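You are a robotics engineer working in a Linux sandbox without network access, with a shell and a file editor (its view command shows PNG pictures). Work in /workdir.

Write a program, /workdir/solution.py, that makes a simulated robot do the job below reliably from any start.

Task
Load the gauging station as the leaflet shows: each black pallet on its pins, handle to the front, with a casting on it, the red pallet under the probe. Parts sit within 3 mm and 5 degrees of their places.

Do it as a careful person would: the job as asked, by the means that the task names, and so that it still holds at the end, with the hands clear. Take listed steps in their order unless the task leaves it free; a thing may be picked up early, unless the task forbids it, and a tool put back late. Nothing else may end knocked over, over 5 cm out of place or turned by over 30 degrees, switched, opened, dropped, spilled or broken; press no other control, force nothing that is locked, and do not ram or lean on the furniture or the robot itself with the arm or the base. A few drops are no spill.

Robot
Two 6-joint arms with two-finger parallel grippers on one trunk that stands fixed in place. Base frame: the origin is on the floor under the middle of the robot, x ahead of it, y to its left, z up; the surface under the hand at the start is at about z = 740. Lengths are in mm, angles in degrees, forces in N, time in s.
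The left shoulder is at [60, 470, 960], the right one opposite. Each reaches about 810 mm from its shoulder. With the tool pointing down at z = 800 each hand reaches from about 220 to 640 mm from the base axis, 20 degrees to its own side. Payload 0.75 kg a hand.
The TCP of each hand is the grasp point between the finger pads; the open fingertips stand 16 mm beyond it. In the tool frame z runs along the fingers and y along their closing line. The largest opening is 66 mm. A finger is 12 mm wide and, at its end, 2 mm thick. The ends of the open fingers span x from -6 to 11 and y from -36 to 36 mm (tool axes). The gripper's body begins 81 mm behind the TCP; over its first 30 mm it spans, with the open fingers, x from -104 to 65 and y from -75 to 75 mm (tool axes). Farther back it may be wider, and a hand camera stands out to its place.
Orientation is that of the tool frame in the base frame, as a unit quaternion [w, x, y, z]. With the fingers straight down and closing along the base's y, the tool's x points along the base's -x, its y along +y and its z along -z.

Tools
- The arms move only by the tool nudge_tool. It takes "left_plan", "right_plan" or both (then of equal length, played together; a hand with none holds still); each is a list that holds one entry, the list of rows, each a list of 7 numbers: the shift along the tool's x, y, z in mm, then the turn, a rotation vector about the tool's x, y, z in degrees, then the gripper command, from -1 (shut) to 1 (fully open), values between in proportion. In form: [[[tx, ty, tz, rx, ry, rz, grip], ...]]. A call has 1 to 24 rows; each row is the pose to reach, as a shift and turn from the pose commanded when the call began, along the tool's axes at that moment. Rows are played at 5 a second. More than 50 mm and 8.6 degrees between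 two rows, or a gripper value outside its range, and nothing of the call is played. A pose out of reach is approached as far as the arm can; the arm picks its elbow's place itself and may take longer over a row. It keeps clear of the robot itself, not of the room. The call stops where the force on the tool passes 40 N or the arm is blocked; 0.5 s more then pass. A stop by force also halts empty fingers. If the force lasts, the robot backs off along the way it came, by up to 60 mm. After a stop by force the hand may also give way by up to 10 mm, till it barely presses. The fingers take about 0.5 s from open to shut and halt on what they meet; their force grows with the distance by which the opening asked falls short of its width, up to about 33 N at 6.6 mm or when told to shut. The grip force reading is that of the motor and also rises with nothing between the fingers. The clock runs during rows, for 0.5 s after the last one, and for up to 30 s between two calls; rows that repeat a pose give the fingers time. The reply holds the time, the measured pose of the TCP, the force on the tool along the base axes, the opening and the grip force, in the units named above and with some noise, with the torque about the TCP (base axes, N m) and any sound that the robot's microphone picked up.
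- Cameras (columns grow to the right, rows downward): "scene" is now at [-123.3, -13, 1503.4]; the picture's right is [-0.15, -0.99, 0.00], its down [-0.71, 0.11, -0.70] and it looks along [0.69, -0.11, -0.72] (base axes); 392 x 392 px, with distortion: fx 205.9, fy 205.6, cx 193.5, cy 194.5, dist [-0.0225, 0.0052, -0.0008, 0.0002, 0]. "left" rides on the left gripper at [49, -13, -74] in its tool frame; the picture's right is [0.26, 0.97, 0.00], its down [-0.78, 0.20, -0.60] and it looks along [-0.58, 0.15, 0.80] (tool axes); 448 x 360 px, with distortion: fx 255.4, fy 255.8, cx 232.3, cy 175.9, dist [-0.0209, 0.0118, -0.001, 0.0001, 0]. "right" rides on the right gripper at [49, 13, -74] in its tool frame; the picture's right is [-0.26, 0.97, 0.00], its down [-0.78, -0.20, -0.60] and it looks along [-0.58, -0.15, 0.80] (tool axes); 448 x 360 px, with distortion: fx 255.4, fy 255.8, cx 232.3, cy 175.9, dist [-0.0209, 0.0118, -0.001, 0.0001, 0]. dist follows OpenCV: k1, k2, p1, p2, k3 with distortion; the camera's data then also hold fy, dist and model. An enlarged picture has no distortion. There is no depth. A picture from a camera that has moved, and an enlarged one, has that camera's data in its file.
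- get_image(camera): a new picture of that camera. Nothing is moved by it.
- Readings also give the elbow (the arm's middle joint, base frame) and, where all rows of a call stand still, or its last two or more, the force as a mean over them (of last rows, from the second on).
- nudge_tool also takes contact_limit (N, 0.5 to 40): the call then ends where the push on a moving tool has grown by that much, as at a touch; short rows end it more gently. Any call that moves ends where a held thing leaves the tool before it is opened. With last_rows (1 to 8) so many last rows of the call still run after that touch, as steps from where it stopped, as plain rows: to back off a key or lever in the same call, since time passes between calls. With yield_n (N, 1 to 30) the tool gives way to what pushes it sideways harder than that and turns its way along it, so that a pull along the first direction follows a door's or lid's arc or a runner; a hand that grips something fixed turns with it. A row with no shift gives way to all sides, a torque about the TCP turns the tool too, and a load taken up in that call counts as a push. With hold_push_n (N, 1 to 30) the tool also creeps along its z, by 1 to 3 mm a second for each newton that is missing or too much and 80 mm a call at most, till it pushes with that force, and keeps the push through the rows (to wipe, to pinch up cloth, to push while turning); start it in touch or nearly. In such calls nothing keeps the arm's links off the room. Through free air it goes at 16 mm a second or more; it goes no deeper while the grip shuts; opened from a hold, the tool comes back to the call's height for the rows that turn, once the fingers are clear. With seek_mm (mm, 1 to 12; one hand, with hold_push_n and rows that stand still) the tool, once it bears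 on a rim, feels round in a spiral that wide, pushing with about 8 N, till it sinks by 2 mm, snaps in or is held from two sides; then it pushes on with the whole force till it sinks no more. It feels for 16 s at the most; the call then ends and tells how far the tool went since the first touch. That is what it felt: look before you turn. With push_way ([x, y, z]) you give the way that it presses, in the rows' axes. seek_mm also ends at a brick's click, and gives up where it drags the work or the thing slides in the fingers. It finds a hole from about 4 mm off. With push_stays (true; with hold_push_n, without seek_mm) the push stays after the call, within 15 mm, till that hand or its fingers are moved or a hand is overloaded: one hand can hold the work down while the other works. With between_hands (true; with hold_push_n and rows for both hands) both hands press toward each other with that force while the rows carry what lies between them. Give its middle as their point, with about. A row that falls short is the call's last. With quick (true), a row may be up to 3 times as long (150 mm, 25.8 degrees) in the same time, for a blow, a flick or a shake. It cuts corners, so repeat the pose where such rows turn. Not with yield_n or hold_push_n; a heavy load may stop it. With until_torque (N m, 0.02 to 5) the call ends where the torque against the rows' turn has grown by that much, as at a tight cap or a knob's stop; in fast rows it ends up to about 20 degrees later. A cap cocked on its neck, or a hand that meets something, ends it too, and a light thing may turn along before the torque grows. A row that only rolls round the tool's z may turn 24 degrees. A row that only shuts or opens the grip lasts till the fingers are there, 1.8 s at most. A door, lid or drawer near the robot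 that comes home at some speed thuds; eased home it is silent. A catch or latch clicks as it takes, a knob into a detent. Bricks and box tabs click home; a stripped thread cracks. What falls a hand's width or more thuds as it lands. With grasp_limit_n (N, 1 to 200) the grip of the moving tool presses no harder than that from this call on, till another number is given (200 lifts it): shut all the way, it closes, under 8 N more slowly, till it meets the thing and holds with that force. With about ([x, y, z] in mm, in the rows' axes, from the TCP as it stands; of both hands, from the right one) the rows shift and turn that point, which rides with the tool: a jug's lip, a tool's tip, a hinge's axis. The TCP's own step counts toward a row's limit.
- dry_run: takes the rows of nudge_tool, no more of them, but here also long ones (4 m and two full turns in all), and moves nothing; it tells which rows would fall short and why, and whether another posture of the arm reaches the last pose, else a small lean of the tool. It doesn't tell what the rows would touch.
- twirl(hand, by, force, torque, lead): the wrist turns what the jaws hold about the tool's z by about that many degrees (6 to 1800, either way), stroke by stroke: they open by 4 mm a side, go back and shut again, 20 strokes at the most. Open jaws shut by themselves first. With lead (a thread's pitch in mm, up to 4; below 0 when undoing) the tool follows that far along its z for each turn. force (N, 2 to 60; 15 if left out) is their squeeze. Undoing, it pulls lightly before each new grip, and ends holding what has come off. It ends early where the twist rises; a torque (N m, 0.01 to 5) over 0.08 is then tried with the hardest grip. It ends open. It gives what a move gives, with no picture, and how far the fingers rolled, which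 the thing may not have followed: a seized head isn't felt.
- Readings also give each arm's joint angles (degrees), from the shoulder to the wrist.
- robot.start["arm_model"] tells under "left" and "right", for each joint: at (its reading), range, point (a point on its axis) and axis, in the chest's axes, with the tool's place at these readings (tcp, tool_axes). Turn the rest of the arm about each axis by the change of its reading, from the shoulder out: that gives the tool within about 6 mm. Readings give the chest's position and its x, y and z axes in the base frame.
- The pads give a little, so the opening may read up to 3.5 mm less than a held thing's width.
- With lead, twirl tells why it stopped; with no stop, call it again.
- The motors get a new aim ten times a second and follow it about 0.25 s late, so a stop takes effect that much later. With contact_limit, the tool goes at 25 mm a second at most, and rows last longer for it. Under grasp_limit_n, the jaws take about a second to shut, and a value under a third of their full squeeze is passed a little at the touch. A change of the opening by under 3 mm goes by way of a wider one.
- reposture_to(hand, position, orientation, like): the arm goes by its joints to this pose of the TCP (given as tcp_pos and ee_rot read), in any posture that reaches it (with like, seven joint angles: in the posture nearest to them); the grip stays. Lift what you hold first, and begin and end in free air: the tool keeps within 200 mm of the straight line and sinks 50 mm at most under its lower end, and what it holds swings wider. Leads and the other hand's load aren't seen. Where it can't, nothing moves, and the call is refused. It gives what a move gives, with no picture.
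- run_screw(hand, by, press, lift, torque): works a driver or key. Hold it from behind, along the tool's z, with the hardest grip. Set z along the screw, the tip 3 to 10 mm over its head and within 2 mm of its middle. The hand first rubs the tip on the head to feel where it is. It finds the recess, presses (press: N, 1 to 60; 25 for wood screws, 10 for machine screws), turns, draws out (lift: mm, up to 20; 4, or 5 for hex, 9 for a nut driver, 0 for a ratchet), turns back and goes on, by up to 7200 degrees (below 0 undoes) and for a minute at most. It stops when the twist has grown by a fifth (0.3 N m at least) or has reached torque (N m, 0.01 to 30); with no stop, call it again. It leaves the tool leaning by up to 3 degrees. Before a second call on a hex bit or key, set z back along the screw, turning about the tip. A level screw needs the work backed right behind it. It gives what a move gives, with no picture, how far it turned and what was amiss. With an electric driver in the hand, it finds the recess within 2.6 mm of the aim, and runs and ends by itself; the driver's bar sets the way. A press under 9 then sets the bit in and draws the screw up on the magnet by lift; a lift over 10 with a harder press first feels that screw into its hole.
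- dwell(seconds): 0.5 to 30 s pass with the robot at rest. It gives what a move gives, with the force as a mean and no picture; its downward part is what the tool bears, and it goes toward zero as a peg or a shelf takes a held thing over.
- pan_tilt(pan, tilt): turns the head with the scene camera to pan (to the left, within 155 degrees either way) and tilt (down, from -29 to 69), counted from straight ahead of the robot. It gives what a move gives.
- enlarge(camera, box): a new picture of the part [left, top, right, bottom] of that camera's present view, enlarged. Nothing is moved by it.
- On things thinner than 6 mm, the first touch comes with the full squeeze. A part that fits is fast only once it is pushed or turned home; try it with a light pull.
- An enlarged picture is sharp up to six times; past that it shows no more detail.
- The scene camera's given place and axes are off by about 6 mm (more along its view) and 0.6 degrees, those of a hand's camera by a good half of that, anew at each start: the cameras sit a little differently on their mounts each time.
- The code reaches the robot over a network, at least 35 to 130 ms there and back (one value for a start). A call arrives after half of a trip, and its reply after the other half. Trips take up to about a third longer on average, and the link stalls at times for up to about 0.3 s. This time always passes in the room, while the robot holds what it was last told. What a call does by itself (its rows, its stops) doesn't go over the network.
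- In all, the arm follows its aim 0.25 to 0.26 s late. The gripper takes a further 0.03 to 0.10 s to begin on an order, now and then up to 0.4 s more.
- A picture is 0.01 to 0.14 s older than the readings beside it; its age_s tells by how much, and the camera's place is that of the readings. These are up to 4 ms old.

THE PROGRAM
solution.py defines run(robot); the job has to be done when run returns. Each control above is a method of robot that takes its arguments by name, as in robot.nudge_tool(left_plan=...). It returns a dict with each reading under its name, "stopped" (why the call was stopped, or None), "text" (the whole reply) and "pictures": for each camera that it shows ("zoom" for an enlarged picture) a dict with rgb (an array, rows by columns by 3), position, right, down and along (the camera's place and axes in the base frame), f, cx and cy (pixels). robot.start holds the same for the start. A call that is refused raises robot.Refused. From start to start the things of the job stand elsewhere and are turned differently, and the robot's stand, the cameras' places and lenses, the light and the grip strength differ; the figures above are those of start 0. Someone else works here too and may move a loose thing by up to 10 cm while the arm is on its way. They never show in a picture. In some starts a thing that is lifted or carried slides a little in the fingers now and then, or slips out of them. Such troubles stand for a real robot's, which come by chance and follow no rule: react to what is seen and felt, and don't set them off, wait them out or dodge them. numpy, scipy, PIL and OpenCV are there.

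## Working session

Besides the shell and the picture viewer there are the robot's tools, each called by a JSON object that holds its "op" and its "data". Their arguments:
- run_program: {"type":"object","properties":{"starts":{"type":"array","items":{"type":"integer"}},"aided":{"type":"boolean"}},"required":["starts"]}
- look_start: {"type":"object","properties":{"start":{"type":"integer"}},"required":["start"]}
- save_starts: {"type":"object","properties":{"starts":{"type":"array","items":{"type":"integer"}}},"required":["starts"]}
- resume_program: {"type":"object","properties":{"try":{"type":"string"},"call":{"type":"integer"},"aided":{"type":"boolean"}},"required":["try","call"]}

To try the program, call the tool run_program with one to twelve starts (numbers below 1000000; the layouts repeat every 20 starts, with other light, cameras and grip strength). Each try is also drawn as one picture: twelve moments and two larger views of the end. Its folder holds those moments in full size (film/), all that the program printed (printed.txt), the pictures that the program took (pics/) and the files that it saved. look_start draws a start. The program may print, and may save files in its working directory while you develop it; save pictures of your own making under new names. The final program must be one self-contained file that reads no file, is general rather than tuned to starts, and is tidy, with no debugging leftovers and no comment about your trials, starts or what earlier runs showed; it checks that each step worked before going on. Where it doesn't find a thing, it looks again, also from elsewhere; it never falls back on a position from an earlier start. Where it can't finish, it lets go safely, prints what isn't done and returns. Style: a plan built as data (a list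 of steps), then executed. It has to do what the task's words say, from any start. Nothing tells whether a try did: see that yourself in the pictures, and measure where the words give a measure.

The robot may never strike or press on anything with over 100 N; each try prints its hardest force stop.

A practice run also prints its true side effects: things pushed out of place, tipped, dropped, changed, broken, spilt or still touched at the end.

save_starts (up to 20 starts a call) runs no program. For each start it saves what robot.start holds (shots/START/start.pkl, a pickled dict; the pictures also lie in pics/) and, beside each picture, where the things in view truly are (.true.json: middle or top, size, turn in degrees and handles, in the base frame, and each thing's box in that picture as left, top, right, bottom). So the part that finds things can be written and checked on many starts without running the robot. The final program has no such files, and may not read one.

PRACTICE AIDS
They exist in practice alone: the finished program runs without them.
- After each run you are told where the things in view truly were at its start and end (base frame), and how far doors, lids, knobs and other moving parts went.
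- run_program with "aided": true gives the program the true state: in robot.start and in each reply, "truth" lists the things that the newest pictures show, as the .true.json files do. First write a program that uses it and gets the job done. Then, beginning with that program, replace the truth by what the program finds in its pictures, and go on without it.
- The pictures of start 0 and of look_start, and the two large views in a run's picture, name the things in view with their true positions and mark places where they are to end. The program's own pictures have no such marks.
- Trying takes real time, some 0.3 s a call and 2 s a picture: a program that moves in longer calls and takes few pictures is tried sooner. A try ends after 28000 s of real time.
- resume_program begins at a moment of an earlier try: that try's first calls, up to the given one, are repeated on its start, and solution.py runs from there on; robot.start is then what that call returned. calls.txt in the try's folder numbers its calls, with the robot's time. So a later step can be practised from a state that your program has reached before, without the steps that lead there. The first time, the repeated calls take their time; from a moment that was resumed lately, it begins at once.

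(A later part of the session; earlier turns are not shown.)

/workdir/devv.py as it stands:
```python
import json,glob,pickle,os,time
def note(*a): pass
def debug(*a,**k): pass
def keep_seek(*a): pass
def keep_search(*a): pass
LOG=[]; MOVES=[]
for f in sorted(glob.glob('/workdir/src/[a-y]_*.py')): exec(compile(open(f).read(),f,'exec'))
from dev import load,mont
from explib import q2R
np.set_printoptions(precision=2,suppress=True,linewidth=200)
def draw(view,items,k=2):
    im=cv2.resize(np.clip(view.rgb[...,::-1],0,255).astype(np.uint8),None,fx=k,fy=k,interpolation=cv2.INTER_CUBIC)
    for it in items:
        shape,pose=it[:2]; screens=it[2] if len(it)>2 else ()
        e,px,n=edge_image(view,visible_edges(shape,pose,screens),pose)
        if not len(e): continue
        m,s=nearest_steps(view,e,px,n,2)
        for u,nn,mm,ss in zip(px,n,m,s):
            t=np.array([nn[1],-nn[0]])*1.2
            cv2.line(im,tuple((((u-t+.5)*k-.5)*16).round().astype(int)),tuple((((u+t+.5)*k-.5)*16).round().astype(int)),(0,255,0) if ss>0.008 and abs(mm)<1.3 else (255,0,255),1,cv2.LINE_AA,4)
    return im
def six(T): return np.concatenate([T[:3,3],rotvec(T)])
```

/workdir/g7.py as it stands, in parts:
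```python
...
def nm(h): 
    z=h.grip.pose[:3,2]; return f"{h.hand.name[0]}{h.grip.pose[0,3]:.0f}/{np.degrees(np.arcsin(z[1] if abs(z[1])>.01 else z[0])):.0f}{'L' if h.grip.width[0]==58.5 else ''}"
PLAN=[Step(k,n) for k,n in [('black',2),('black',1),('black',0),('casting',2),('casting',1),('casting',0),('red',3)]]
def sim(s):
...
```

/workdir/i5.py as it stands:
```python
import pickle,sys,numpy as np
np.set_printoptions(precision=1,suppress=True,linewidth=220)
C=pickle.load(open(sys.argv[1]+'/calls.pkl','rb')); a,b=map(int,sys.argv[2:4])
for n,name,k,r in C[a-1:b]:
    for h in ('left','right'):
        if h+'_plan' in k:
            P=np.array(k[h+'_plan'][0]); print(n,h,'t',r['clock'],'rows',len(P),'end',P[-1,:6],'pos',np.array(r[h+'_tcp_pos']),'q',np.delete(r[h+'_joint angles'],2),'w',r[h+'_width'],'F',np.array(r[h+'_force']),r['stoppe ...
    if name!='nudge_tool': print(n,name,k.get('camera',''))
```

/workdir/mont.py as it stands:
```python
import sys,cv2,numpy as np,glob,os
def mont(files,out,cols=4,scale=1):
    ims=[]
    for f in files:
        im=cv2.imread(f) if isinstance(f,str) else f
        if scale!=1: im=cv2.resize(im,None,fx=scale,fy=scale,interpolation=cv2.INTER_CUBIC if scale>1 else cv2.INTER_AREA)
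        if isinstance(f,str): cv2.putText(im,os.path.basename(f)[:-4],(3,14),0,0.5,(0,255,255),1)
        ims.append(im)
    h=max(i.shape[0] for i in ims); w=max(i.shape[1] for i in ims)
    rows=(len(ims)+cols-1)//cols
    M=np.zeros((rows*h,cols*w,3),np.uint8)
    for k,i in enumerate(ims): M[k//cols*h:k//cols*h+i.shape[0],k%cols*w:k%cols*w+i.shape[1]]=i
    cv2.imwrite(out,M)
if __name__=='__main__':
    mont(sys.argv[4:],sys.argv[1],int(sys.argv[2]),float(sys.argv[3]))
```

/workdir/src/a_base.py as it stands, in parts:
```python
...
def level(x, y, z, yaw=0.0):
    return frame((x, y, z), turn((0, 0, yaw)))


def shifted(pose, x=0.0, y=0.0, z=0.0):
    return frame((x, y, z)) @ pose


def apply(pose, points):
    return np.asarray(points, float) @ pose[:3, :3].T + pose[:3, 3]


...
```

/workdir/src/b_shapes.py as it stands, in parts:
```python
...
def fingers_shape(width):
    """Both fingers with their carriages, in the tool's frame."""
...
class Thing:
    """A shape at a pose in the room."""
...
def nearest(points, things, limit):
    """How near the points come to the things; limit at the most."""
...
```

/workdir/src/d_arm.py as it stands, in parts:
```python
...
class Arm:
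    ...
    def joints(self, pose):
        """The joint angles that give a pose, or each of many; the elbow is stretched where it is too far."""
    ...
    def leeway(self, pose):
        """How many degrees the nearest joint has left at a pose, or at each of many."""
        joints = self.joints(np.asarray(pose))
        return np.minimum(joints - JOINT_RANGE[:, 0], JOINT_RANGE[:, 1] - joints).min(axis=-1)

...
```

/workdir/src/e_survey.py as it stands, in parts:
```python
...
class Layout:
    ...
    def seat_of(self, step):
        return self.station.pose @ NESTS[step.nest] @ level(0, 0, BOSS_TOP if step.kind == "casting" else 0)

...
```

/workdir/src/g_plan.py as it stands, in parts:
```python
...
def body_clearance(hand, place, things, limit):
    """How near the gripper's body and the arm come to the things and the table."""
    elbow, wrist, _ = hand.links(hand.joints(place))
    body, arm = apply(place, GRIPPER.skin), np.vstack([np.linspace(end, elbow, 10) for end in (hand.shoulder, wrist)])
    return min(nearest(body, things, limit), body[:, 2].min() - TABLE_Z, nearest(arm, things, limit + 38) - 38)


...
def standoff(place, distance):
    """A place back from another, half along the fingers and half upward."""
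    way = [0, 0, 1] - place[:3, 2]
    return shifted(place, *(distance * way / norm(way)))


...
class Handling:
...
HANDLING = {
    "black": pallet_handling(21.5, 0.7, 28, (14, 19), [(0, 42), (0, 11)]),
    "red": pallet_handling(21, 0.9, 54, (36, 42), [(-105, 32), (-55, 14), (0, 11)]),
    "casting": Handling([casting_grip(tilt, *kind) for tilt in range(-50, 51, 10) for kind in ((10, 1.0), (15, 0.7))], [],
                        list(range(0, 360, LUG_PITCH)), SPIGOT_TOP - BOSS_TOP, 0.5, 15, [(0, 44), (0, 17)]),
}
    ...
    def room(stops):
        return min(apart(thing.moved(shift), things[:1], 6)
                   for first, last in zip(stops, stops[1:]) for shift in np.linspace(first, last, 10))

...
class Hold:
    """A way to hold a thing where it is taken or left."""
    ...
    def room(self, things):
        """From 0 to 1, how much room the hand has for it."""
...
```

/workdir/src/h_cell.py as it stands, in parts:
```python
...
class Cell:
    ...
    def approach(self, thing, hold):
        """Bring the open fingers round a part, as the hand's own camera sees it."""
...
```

```bash
cd /workdir && sed -i "s/if h+'_plan' in k:/if h+'_plan' in k and name=='nudge_tool':/" i5.py && python3 i5.py runs/051_start314 205 246 | cut -c1-210; cd runs/051_start314; python3 ../../mont.py ../../view/m.png 4 0.7 d048.jpg d051.jpg d054.jpg d055.jpg d056.jpg d057.jpg d060.jpg d062.jpg
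```

```text
205 right t 482.1 rows 8 end [ 0.  0.  0.  0. -0. -0.] pos [ 384.9 -125.1  763.2] q [ 58.1  40.8  93.2 -37.7  50.1 111.8] w 53.8 F [ 0.   0.  -0.4] 
206 right t 485.2 rows 12 end [-19.8   0.8 -34.9  -0.1   0.    0.3] pos [ 384.3 -125.8  800.1] q [ 58.1  36.1  93.4 -35.4  53.8 108.2] w 53.8 F [ 0.5  1.1 -0.7] 
207 right t 490.9 rows 24 end [-78.4 137.4 -48.8 -22.3   0.2 -39.9] pos [487.4 -26.4 888.4] q [ 50.7  41.5  64.3 -18.5  50.7  42.3] w 53.8 F [-3.8 -4.9 -0.3] 
208 right t 495.6 rows 20 end [-63.4 -13.5  20.9 -20.5  -1.2 -36.3] pos [554.1 -19.4 884.3] q [ 39.   54.5  40.8  13.3  58.1 -24.2] w 53.8 F [-1.4 -0.8 -1.4] 
209 left t 505.8 rows 24 end [-180.  -256.8   14.3   28.7   12.5  -84.7] pos [ 508.3  226.6 1077.8] q [ 20.4  17.9  66.7  21.5  78.3 106. ] w 66.2 F [-5.7  2.2 -2.4] 
210 left t 509.9 rows 17 end [ 96.3 -12.9  65.5  -3.3  11.  -35.4] pos [ 524.7  107.3 1054.7] q [ 28.9  30.8  54.3  29.6  71.  146.5] w 66.2 F [-4.4  2.8 -3.1] 
211 get_image left
212 enlarge left
213 enlarge left
214 right t 517.0 rows 7 end [-7.7 -4.3 -2.5 -1.1  1.8 -2.1] pos [562.4 -16.6 897.4] q [ 38.5  60.7  25.8  13.1  68.2 -25.3] w 53.8 F [-5.2 -5.3 -0.4] 
215 enlarge left
216 right t 520.7 rows 14 end [14.3 -0.9 26.2  0.1 -0.  -0.3] pos [561.  -16.8 855.1] q [ 38.6  61.2  32.8  13.9  61.5 -27.1] w 53.8 F [ 0.3  2.  -2.2] 
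217 enlarge left
218 right t 523.2 rows 8 end [-3.  -0.1 -4.3  0.1  2.1  0.3] pos [561.4 -17.2 861.8] q [ 38.8  65.1  23.   11.9  69.  -24.8] w 53.8 F [ 3.9  5.  -0.6] 
219 enlarge left
220 right t 527.2 rows 6 end [-2.1  1.4 -1.2 -0.3 -0.2 -0.2] pos [563.8 -14.2 877.1] q [ 38.9  66.2  18.3  11.9  71.5 -24.3] w 53.8 F [-0.2  0.3 -0.2] 
221 enlarge left
222 right t 529.8 rows 9 end [ 2.9 -0.   5.  -0.3  0.6 -0.2] pos [561.7 -14.4 865. ] q [ 38.9  69.7  13.3  12.   74.2 -24.4] w 53.8 F [-0.5 -0.4  0. ] 
223 enlarge left
224 right t 533.3 rows 13 end [ 9.3 -0.1 15.7  0.2  1.4  0.2] pos [561.  -15.6 858.9] q [ 39.   70.7  12.1  11.2  75.  -23.7] w 53.8 F [-2.  -0.1  1.6] 
225 enlarge left
226 right t 537.8 rows 8 end [ 4.8  3.2 -5.2 -0.6  1.9  0.9] pos [556.7 -19.1 860.6] q [ 39.1  68.6  15.6  11.   75.1 -22.9] w 50.7 F [-3.4 -3.   0.2] 
227 enlarge left
228 right t 542.5 rows 8 end [31.3 11.2 -6.8 -4.7  8.7 -1.7] pos [531.3 -41.6 851. ] q [ 38.6  68.4  16.2  12.   84.9 -25.3] w 50.7 F [ 2.1  1.7 -0.2] 
229 enlarge left
230 right t 548.3 rows 18 end [-0.6 -0.  -0.8  0.  -0.1 -0.6] pos [531.6 -42.5 850. ] q [ 38.5  67.8  17.6  12.   84.1 -26.3] w 50.8 F [-2.5 -1.3 -1.6] 
231 enlarge left
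232 right t 554.5 rows 18 end [-6.5 -2.6 -0.8 -1.1 -2.8  0.4] pos [536.4 -36.9 854.4] q [ 37.9  68.4  16.2  14.4  83.  -26.7] w 50.8 F [ 2.2  1.4 -0.4] 
233 enlarge left
234 right t 560.4 rows 16 end [-0.4  0.  -0.2  0.1 -0.1 -0. ] pos [537.2 -36.9 851.1] q [ 37.9  71.2  11.2  14.3  85.3 -26. ] w 50.8 F [1.1 0.  3.1] 
235 enlarge left
236 right t 566.0 rows 16 end [12.7  6.2 -0.5 -1.   4.  -0.5] pos [526.9 -44.5 858.6] q [ 38.2  68.   15.6  13.2  87.2 -26.7] w 50.8 F [-3.1 -3.  -0.2] 
237 enlarge left
238 right t 572.6 rows 20 end [ 4.5  1.4  3.6 -0.3  1.4  0.1] pos [520.7 -49.2 837. ] q [ 38.3  68.7  18.1  12.8  87.  -26.3] w 49.6 F [3.4 1.6 1.1] 
239 enlarge left
240 left t 579.7 rows 24 end [-220.3  -26.5 -226.3   -8.3  -34.2   88.6] pos [ 416.9  398.2 1100.4] q [ 8.6 -4.3 87.9  5.2 88.1 41.5] w 66.2 F [ 5.5 -0.9  2.8] 
241 left t 583.7 rows 17 end [ 26.8 108.9 -16.7 -11.3   2.9  31.4] pos [ 330.6  479.9 1100.4] q [  0.7 -17.6 100.8  -3.8  95.    1.9] w 66.2 F [0.7 0.  0.1] 
242 reposture_to 
243 right t 587.7 rows 12 end [ -1.    7.  -30.2  -0.1   0.4   0.4] pos [517.  -52.5 873.9] q [ 38.3  67.4  13.5  12.8  92.7 -25.1] w 49.6 F [-0.8 -1.4 -0.8] 
244 right t 594.8 rows 24 end [138.1  65.8 -41.7   0.2  -0.2   0.2] pos [ 399.4 -155.5  891.1] q [ 37.3  22.5  93.1  14.9  59.4 -34.3] w 49.6 F [ 4.2  3.2 -1. ] 
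245 right t 600.2 rows 24 end [121.4  18.6  22.8  -2.5  -0.6  -7.2] pos [ 327.  -250.   859.6] q [ 30.4   7.9 123.4  22.4  46.1 -57.3] w 49.6 F [-4.4 -0.8 -0.1] 
246 right t 604.9 rows 20 end [104.1 -83.4  31.8  -9.5  -6.4 -27.4] pos [ 374.4 -357.3  788.3] q [   5.5   24.9  118.2   31.1   52.9 -117.9] w 49.6 F [-0.4  0.4 -0.2] 
```

View /workdir/view/m.png

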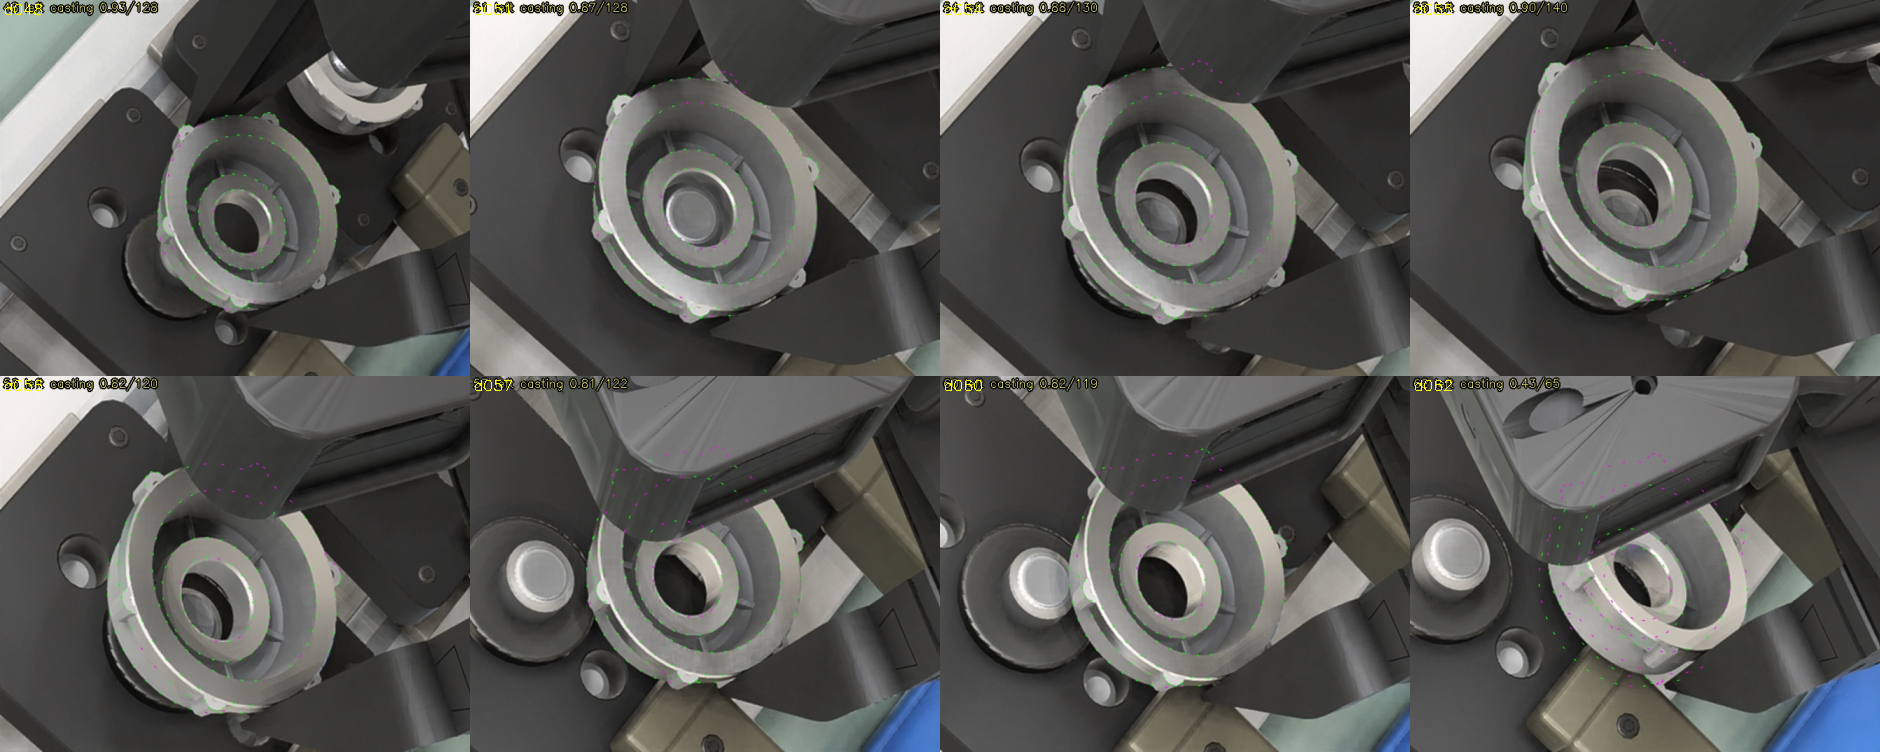

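```bash
cd /workdir && cat > i6.py <<'EOF'
from g7 import *
for s in map(int,sys.argv[1:]):
    C=sim(s); L=C.layout; st=L.station; print('##',s,st.pose[:2,3])
    for h in C.hands: h.pose=h.rest
    things=[st]+[t for t in L.things if t.kind in ('leaflet','tray')]
    for step in PLAN:
        seat=L.seat_of(step); H=HANDLING[step.kind]; x,z=H.approach[0]; rows=[]
        for hand,grip,yaw in itertools.product(C.hands,H.grips,H.turns):
            hold=Hold(hand,grip,seat@level(0,0,0,yaw),[seat[:3,:3]@(x,0,z)],True); place=hold.place
            places=[place,standoff(place,80)]+[shifted(place,*w) for w in hold.way]
            lw=hand.leeway(places).min(); el=hand.joints(np.array(places))[:,2]
            if lw<0: continue
            fg=min(nearest(apply(p,fingers_shape(grip.opening).skin),things,15) for p in places); bd=min(body_clearance(hand,p,things,40) for p in places)
            if fg>1 and bd>4: rows.append((hold.room(things)*grip.liking,f'{nm(hold)}@{yaw} lw{lw:.0f} el{el.round().astype(int)} f{fg:.0f} b{bd:.0f}',el.min()))
        print(step); 
        for r in sorted(rows,key=lambda r:-r[0])[:3]+sorted(rows,key=lambda r:-r[2])[:3]: print('     ',round(r[0],2),r[1])
        things.append(Thing(step.kind,seat))
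EOF
python3 i6.py 14 17 2>&1 | cut -c1-100
```

```text
## 14 [561.34 -17.62]
black pallet in the right nest
      0.96 r-69/10@0 lw19 el[65 59 62] f15 b40
      0.92 r-69/20@0 lw23 el[73 70 71] f15 b37
      0.82 r-69/0@0 lw15 el[56 47 52] f15 b32
      0.63 r-73/20L@0 lw18 el[89 90 88] f15 b37
      0.16 r-69/40@0 lw25 el[85 86 84] f15 b11
      0.09 r-72/10L@0 lw26 el[84 83 82] f15 b9
black pallet in the middle nest
      0.68 r-69/40@0 lw16 el[68 70 66] f15 b25
      0.67 r-69/30@0 lw14 el[59 60 57] f15 b37
      0.65 r-69/30@0 lw13 el[58 58 55] f15 b30
      0.09 r-69/50@0 lw16 el[74 78 73] f15 b9
      0.68 r-69/40@0 lw16 el[68 70 66] f15 b25
      0.64 r-72/20L@0 lw18 el[68 70 66] f15 b40
black pallet in the left nest
      0.92 l-69/-20@0 lw19 el[65 63 63] f15 b40
      0.92 l-69/-20@0 lw19 el[67 64 64] f15 b40
      0.88 l-69/-30@0 lw21 el[74 73 71] f15 b40
      0.8 l-69/-50@0 lw21 el[85 88 84] f15 b40
      0.8 l-69/-50@0 lw22 el[84 87 84] f15 b40
      0.64 l-72/-20L@0 lw20 el[84 85 82] f15 b40
casting in the right nest
      0.68 r6/-20@180 lw15 el[57 55 53] f9 b40
      0.68 r-1/20@0 lw14 el[55 52 51] f9 b40
      0.61 r-2/30@0 lw19 el[67 68 64] f8 b39
      -0.06 r-5/50@60 lw12 el[88 94 87] f1 b4
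      0.05 r-5/50@60 lw12 el[88 94 87] f6 b8
      0.55 r9/-50@180 lw22 el[83 89 83] f9 b26
casting in the middle nest
      0.35 r8/-40@240 lw14 el[62 68 59] f8 b25
      0.28 r7/-30@240 lw8 el[46 50 42] f10 b38
      0.28 r9/-50@180 lw7 el[53 60 52] f9 b26
      -0.06 l-5/50@300 lw9 el[61 72 60] f1 b5
      0.08 l-5/50@300 lw10 el[61 71 60] f6 b10
      0.17 r8/-40@240 lw14 el[62 68 60] f4 b20
casting in the left nest
      0.61 l-2/30@0 lw13 el[56 57 53] f8 b39
      0.61 l7/-30@180 lw14 el[58 59 55] f8 b40
      0.57 l8/-40@180 lw17 el[68 71 66] f8 b36
      0.07 l9/-50@120 lw9 el[84 91 83] f3 b34
      0.2 l9/-50@120 lw10 el[84 91 83] f5 b39
      -0.06 l-5/50@300 lw10 el[83 90 82] f1 b34
red pallet under the probe
      0.09 r-73/17L@0 lw19 el[77 74 78] f15 b9
      0.04 r-73/-10L@0 lw25 el[89 88 90] f15 b8
      0.04 r-72/10L@0 lw12 el[62 56 64] f15 b7
      0.04 r-73/-20L@0 lw12 el[ 99 101 100] f15 b7
      0.04 r-73/-10L@0 lw25 el[89 88 90] f15 b8
      0.09 r-73/17L@0 lw19 el[77 74 78] f15 b9
## 17 [611.31  76.95]
black pallet in the right nest
      0.36 r-73/20L@0 lw10 el[52 55 49] f15 b37
      0.16 r-69/40@0 lw6 el[48 52 46] f15 b11
      0.08 r-72/10L@0 lw2 el[39 39 34] f15 b9
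      0.36 r-73/20L@0 lw10 el[52 55 49] f15 b37
      0.16 r-69/40@0 lw6 el[48 52 46] f15 b11
      0.04 l-69/-50@0 lw1 el[43 52 42] f15 b16
black pallet in the middle nest
      0.64 l-73/-20L@0 lw18 el[67 69 65] f15 b40
      0.64 l-72/-20L@0 lw19 el[69 70 66] f15 b40
      0.62 l-69/-40@0 lw13 el[63 65 62] f15 b40
      0.33 l-69/-50@0 lw13 el[68 71 68] f15 b16
      0.59 l-69/-50@0 lw13 el[68 71 67] f15 b26
      0.64 l-72/-20L@0 lw19 el[69 70 66] f15 b40
black pallet in the left nest
      0.92 l-69/-10@0 lw17 el[61 55 58] f15 b40
      0.92 l-69/-20@0 lw20 el[67 64 65] f15 b40
      0.92 l-69/-20@0 lw20 el[68 65 66] f15 b40
      0.64 l-72/-20L@0 lw21 el[87 87 85] f15 b40
      0.64 l-73/-20L@0 lw21 el[86 87 84] f15 b40
      0.8 l-69/-50@0 lw19 el[80 81 80] f15 b40
casting in the right nest
      0.09 r-4/40@60 lw2 el[38 48 35] f3 b19
      0.06 r-4/40@60 lw2 el[38 48 34] f8 b19
      0.05 r-5/50@60 lw8 el[54 64 52] f6 b8
      -0.06 r-5/50@60 lw7 el[54 65 52] f1 b4
      0.05 r-5/50@60 lw8 el[54 64 52] f6 b8
      0.09 r-4/40@60 lw2 el[38 48 35] f3 b19
casting in the middle nest
      0.4 l9/-50@180 lw10 el[59 67 58] f9 b26
      0.35 l-4/40@300 lw11 el[56 62 53] f8 b23
      0.35 l8/-40@120 lw12 el[58 63 55] f8 b25
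      -0.06 l-5/50@300 lw14 el[66 75 65] f1 b5
      0.08 l-5/50@300 lw14 el[66 74 65] f6 b10
      0.4 l9/-50@180 lw10 el[59 67 58] f9 b26
casting in the left nest
      0.67 l6/-20@180 lw13 el[54 52 50] f9 b40
      0.62 l-1/20@0 lw12 el[51 49 47] f9 b40
      0.61 l-2/30@0 lw18 el[65 67 63] f8 b39
      0.55 l9/-50@180 lw15 el[84 90 83] f9 b26
      0.45 l9/-50@180 lw15 el[84 90 83] f14 b31
      -0.04 l-5/50@0 lw15 el[83 89 82] f9 b5
red pallet under the probe
      0.09 r-73/17L@0 lw3 el[45 42 56] f15 b9
      0.04 r-73/-10L@0 lw12 el[63 64 72] f15 b8
      0.04 r-73/-20L@0 lw18 el[76 80 84] f15 b7
      0.04 r-73/-20L@0 lw18 el[76 80 84] f15 b7
      0.04 r-73/-10L@0 lw12 el[63 64 72] f15 b8
      0.09 r-73/17L@0 lw3 el[45 42 56] f15 b9
```

```bash
cd /workdir && ls && wc -l src/*.py
```

```text
a.txt
a_tmp.py
b.txt
ba.py
bridge.pkl
build.sh
close.pkl
dbg.py
dev.py
devv.py
explib.py
fallen.pkl
g1.py
g10.py
g11.py
g12.py
g13.py
g14.py
g15.py
g16.py
g17.py
g18.py
g19.py
g2.py
g3.py
g4.py
g5.py
g6.py
g7.py
g8.py
g9.py
g_plan_old.py
geo1.py
geo2.pkl
geo2.py
h1.py
h2.py
h3.py
h4.py
h5.py
h6.py
h7.py
i1.py
i2.py
i3.py
i4.py
i5.py
i6.py
inject.py
kin0.py
mont.py
par.sh
pics
runs
seeks.py
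shots
solution.py
src
src_bak10
src_bak5
src_bak6
src_bak7
src_bak8
src_bak9
start0
summ.sh
survey
t1.py
t10.py
t11.py
t2.py
t3.py
t30.py
t31.py
t32.py
t33.py
t34.py
t35.py
t36.py
t37.py
t38.py
t4.py
t5.py
t6.py
t7.py
t8.py
t9.py
view
vis.py
   85 src/a_base.py
  273 src/b_shapes.py
  199 src/c_vision.py
  159 src/d_arm.py
  275 src/e_survey.py
  145 src/f_hand.py
  273 src/g_plan.py
  358 src/h_cell.py
   35 src/z_run.py
 1802 total
```

```bash
cd /workdir && cat src/a_base.py src/f_hand.py
```

```text
import contextlib
import copy
import functools
import itertools
from dataclasses import dataclass

import cv2
import numpy as np
from scipy.spatial import ConvexHull
from scipy.spatial.transform import Rotation


class Trouble(Exception):
    """A move didn't work out; blame is a hand and its place, where another choice of them may help."""

    def __init__(self, text, *blame):
        super().__init__(text)
        self.blame = blame


class Stuck(Exception):
    """The job can't go on."""


# ---------------------------------------------------------------- poses (4 x 4, mm and degrees)

inv = np.linalg.inv
norm = np.linalg.norm


def turn(vector):
    """The rotation matrix of a rotation vector."""
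    return cv2.Rodrigues(np.radians(np.asarray(vector, float)))[0]


def rotvec(matrix):
    return np.degrees(Rotation.from_matrix(matrix[:3, :3]).as_rotvec())


def frame(position=(0, 0, 0), axes=None):
    pose = np.eye(4)
    pose[:3, 3] = position
    if axes is not None:
        pose[:3, :3] = axes
    return pose


def level(x, y, z, yaw=0.0):
    return frame((x, y, z), turn((0, 0, yaw)))


def shifted(pose, x=0.0, y=0.0, z=0.0):
    return frame((x, y, z)) @ pose


def apply(pose, points):
    return np.asarray(points, float) @ pose[:3, :3].T + pose[:3, 3]


def yaw_of(pose):
    return np.degrees(np.arctan2(pose[1, 0] - pose[0, 1], pose[0, 0] + pose[1, 1]))


def tilt_of(pose):
    return np.degrees(np.arccos(np.clip(pose[2, 2], -1, 1)))


def wrap(angle, period=360.0):
    return (angle + period / 2) % period - period / 2


def blend(first, second, share):
    axes = turn(share * rotvec(second[:3, :3] @ first[:3, :3].T)) @ first[:3, :3]
    return frame(first[:3, 3] + share * (second[:3, 3] - first[:3, 3]), axes)


def eased(count):
    """Shares of a way that begin and end slowly."""
    return (1 - np.cos(np.pi * np.arange(1, count + 1) / count)) / 2


def gap(first, second):
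    """The distance and the angle between two poses."""
    return norm(first[:3, 3] - second[:3, 3]), norm(rotvec(first[:3, :3].T @ second[:3, :3]))


# ---------------------------------------------------------------- the hands

FINGERTIP = np.array([2.7, 0, 15.4])  # the middle of the fingers' ends, in the tool's frame
WEIGHTS = {"black": (1.0, (-15, 0, 11)), "red": (1.3, (-12, 0, 14)), "casting": (0.15, (0, 0, 8))}  # with their middles
CLOSE_SHARE = 0.6  # of a thing's edges, those that must show in a hand's picture


def rod(first, second):
    """A pose at one point whose z points to the other."""
    along = (second - first) / norm(second - first)
    across = np.cross(along, [0.01, 0.02, 1])
    across /= norm(across)
    return frame(first, np.column_stack([across, np.cross(along, across), along]))


def locate(views, shape, expected, screens, reach):
    """The best fit of a shape within reach mm of an expected pose, in the camera's frame."""
    slack = (30, 30, 30, 8, 8, 8)
    best = fit(views, shape, expected, screens, slack=slack)
    if best.share < 0.85:
        place = expected[:3, 3]
        changes = [(1, 0, 0), (0.94, 0, 0), (1.06, 0, 0), (1, -4, 0), (1, 4, 0), (1, 0, -4), (1, 0, 4)]
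        guesses = [frame(place * scale, turn(roll * place / norm(place) + [pitch, yaw, 0]) @ expected[:3, :3])
                   for scale, pitch, yaw in changes for roll in (0, -3, 3, -6, 6)]
        reach_px = min(75, reach * views[0].f[0] / max(place[2], 100))
        starts = search(views[0], shape, guesses, screens, reach_px, 2.5)[:6]
        best = max([best] + [fit(views, shape, start, screens, slack=slack) for _, start in starts],
                   key=lambda result: result.merit)
    if best.count >= 30:
        best = fit(views, shape, best.pose, screens, slack=slack, reaches=(3, 2, 1.5))
    return best


class Hand(Arm):
    """An arm with its camera. What the cameras see ties the motors' readings to the room."""

    def __init__(self, robot, name):
        super().__init__(robot, name)
        self.lens = View(robot.start["pictures"][name])
        self.told_mount = self.mount = inv(self.pose) @ self.lens.pose  # the camera, in the tool's frame
        self.shift, self.twist = np.zeros(3), np.eye(3)
        self.load, self.grasp, self.hold = None, None, None  # what it carries, by which grip, and at what pose to the tool
        self.rest = frame((330, 480 * self.side, 1100), tool(0))

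    @property
    def place(self):
        """The tool's pose in the room."""
        return frame(self.pose[:3, 3] + self.shift, self.twist @ self.pose[:3, :3])

    @place.setter
    def place(self, place):
        self.shift, self.twist = place[:3, 3] - self.pose[:3, 3], place[:3, :3] @ self.pose[:3, :3].T

    @property
    def camera(self):
        return self.place @ self.mount

    def reading(self, place):
        """What the motors read with the tool at a place."""
        return frame(place[:3, 3] - self.shift, self.twist.T @ place[:3, :3])

    def carry(self, thing, grip=None):
        """From now on it holds this thing, or nothing."""
        self.load, self.weight = thing, 0.0
        if thing:
            self.grasp, self.hold = grip, inv(grip.pose)
            self.weight, middle = WEIGHTS[thing.kind]
            self.weight_at = apply(self.hold, middle)

    def move(self, place, pace=12.0, **options):
        return self.go(self.reading(place), pace, **options)

    def parts(self, place=None):
        """Its gripper, links and load as things, here or at another place."""
        place = self.place if place is None else place
        elbow, wrist, _ = self.links(self.joints(place))
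        parts = [Thing("gripper", place, GRIPPER), Thing("fingers", place, fingers_shape(round(self.width))),
                 Thing("link", rod(self.shoulder, elbow), LINK), Thing("link", rod(elbow, wrist), LINK)]
        return parts + ([Thing(self.load.kind, place @ self.hold)] if self.load else [])

    def view_of(self, picture):
        view = View(picture)
        self.pose = view.pose @ inv(self.told_mount)
        return view

    def look(self):
        return self.view_of(self.robot.get_image(camera=self.name)["pictures"][self.name])

    def zoom(self, points, reach=15):
        """An enlarged picture of the part of its view that lies within about reach mm of these points."""
        lens = self.lens
        pixels = lens.pixels(apply(inv(self.camera), points))
        size = (lens.size - 1) * np.clip((np.ptp(pixels, axis=0) + 1.6 * reach) / lens.size, 0.2, 1).max()
        corner = np.clip((pixels.min(axis=0) + pixels.max(axis=0) - size) / 2, 0, lens.size - 1 - size)
        part = np.concatenate([corner, corner + size]).astype(int).tolist()
        return self.view_of(self.robot.enlarge(camera=self.name, box=part)["pictures"]["zoom"])

    def screens(self, things):
        """What may stand before its camera, its own fingers included."""
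        return screens_of(things, self.camera) + [(fingers_shape(round(self.width)), inv(self.mount), 1.0)]

    def in_view(self, place, points):
        """How many of the points would be well inside its picture, with the hand at a place."""
        points = apply(inv(place), points)
        points = apply(inv(self.mount), points[~fingers_shape(FULL_OPENING).hides(self.mount[:3, 3], points, 4)])
        return self.lens.shows(self.lens.pixels(points), 25).sum()

    def calibrate(self):
        """Find how the camera sits on its mount, from the outline of the open fingers."""
        view, shape, told = self.look(), fingers_shape(round(self.width)), inv(self.told_mount)
        view.rgb = np.repeat(np.clip(view.rgb.max(axis=2, keepdims=True), 40, 95), 3, axis=2)
        fits = [fit([view], shape, told @ frame(offset), prior=told, slack=(5, 5, 5, 0.2, 0.2, 0.2),
                    reaches=(14, 10, 6, 3, 2)) for offset in itertools.product((-4, 4), repeat=3)]
        best = max(fits, key=lambda result: result.share)
        note(self.name, 'calibrate', best.share, six(inv(best.pose) @ told))  # DBG
        if best.share > 0.8:
            self.mount = inv(best.pose)
        return best.share > 0.8

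    def insist(self, seen, kind):
        if seen.share < CLOSE_SHARE or seen.count < 30:
            raise Trouble(f"the {self.name} hand doesn't see the {NOUNS[kind]}")

    def seek(self, thing, others, reach):
        """A thing's pose in the room, within reach mm of where it should be."""
        views = [self.zoom(thing.points, reach)]
        shape, expected, screens = CLOSE_SHAPES[thing.kind], inv(self.camera) @ thing.pose, self.screens(others)
        seen = locate(views, shape, expected, screens, reach)
        debug(f'{self.name} {thing.kind}', views[0], [(shape, seen.pose, screens)], seen); note('   off', six(inv(expected) @ seen.pose)); keep_seek(views, thing.kind, expected, screens, reach, seen, shape)  # DBG
        self.insist(seen, thing.kind)
        return self.camera @ seen.pose

    def sight(self, views, things, others, centre, reach):
        """Tell the hand's place from pictures of things that stand still round a centre, past the others."""
        camera, screens = self.camera, self.screens([])
        for within in (reach, 4):
            group = Shape([moved_edges(outlines(things, others, camera), inv(centre))])
            seen = locate(views, group, inv(camera) @ centre, screens, within)
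            if within == reach: keep_seek(views, 'group ' + things[0].kind, inv(camera) @ centre, screens, reach, seen, group)  # DBG
            camera = centre @ inv(seen.pose)
        debug(f'{self.name} sights {things[0].kind}', views[0], [(group, seen.pose, screens)], seen)  # DBG
        self.insist(seen, things[0].kind)
        self.place = camera @ inv(self.mount)
        note('   corr', self.name, 'q', self.joints(self.pose).round(1), 'shift', self.shift, 'twist', rotvec(self.twist))  # DBG
```

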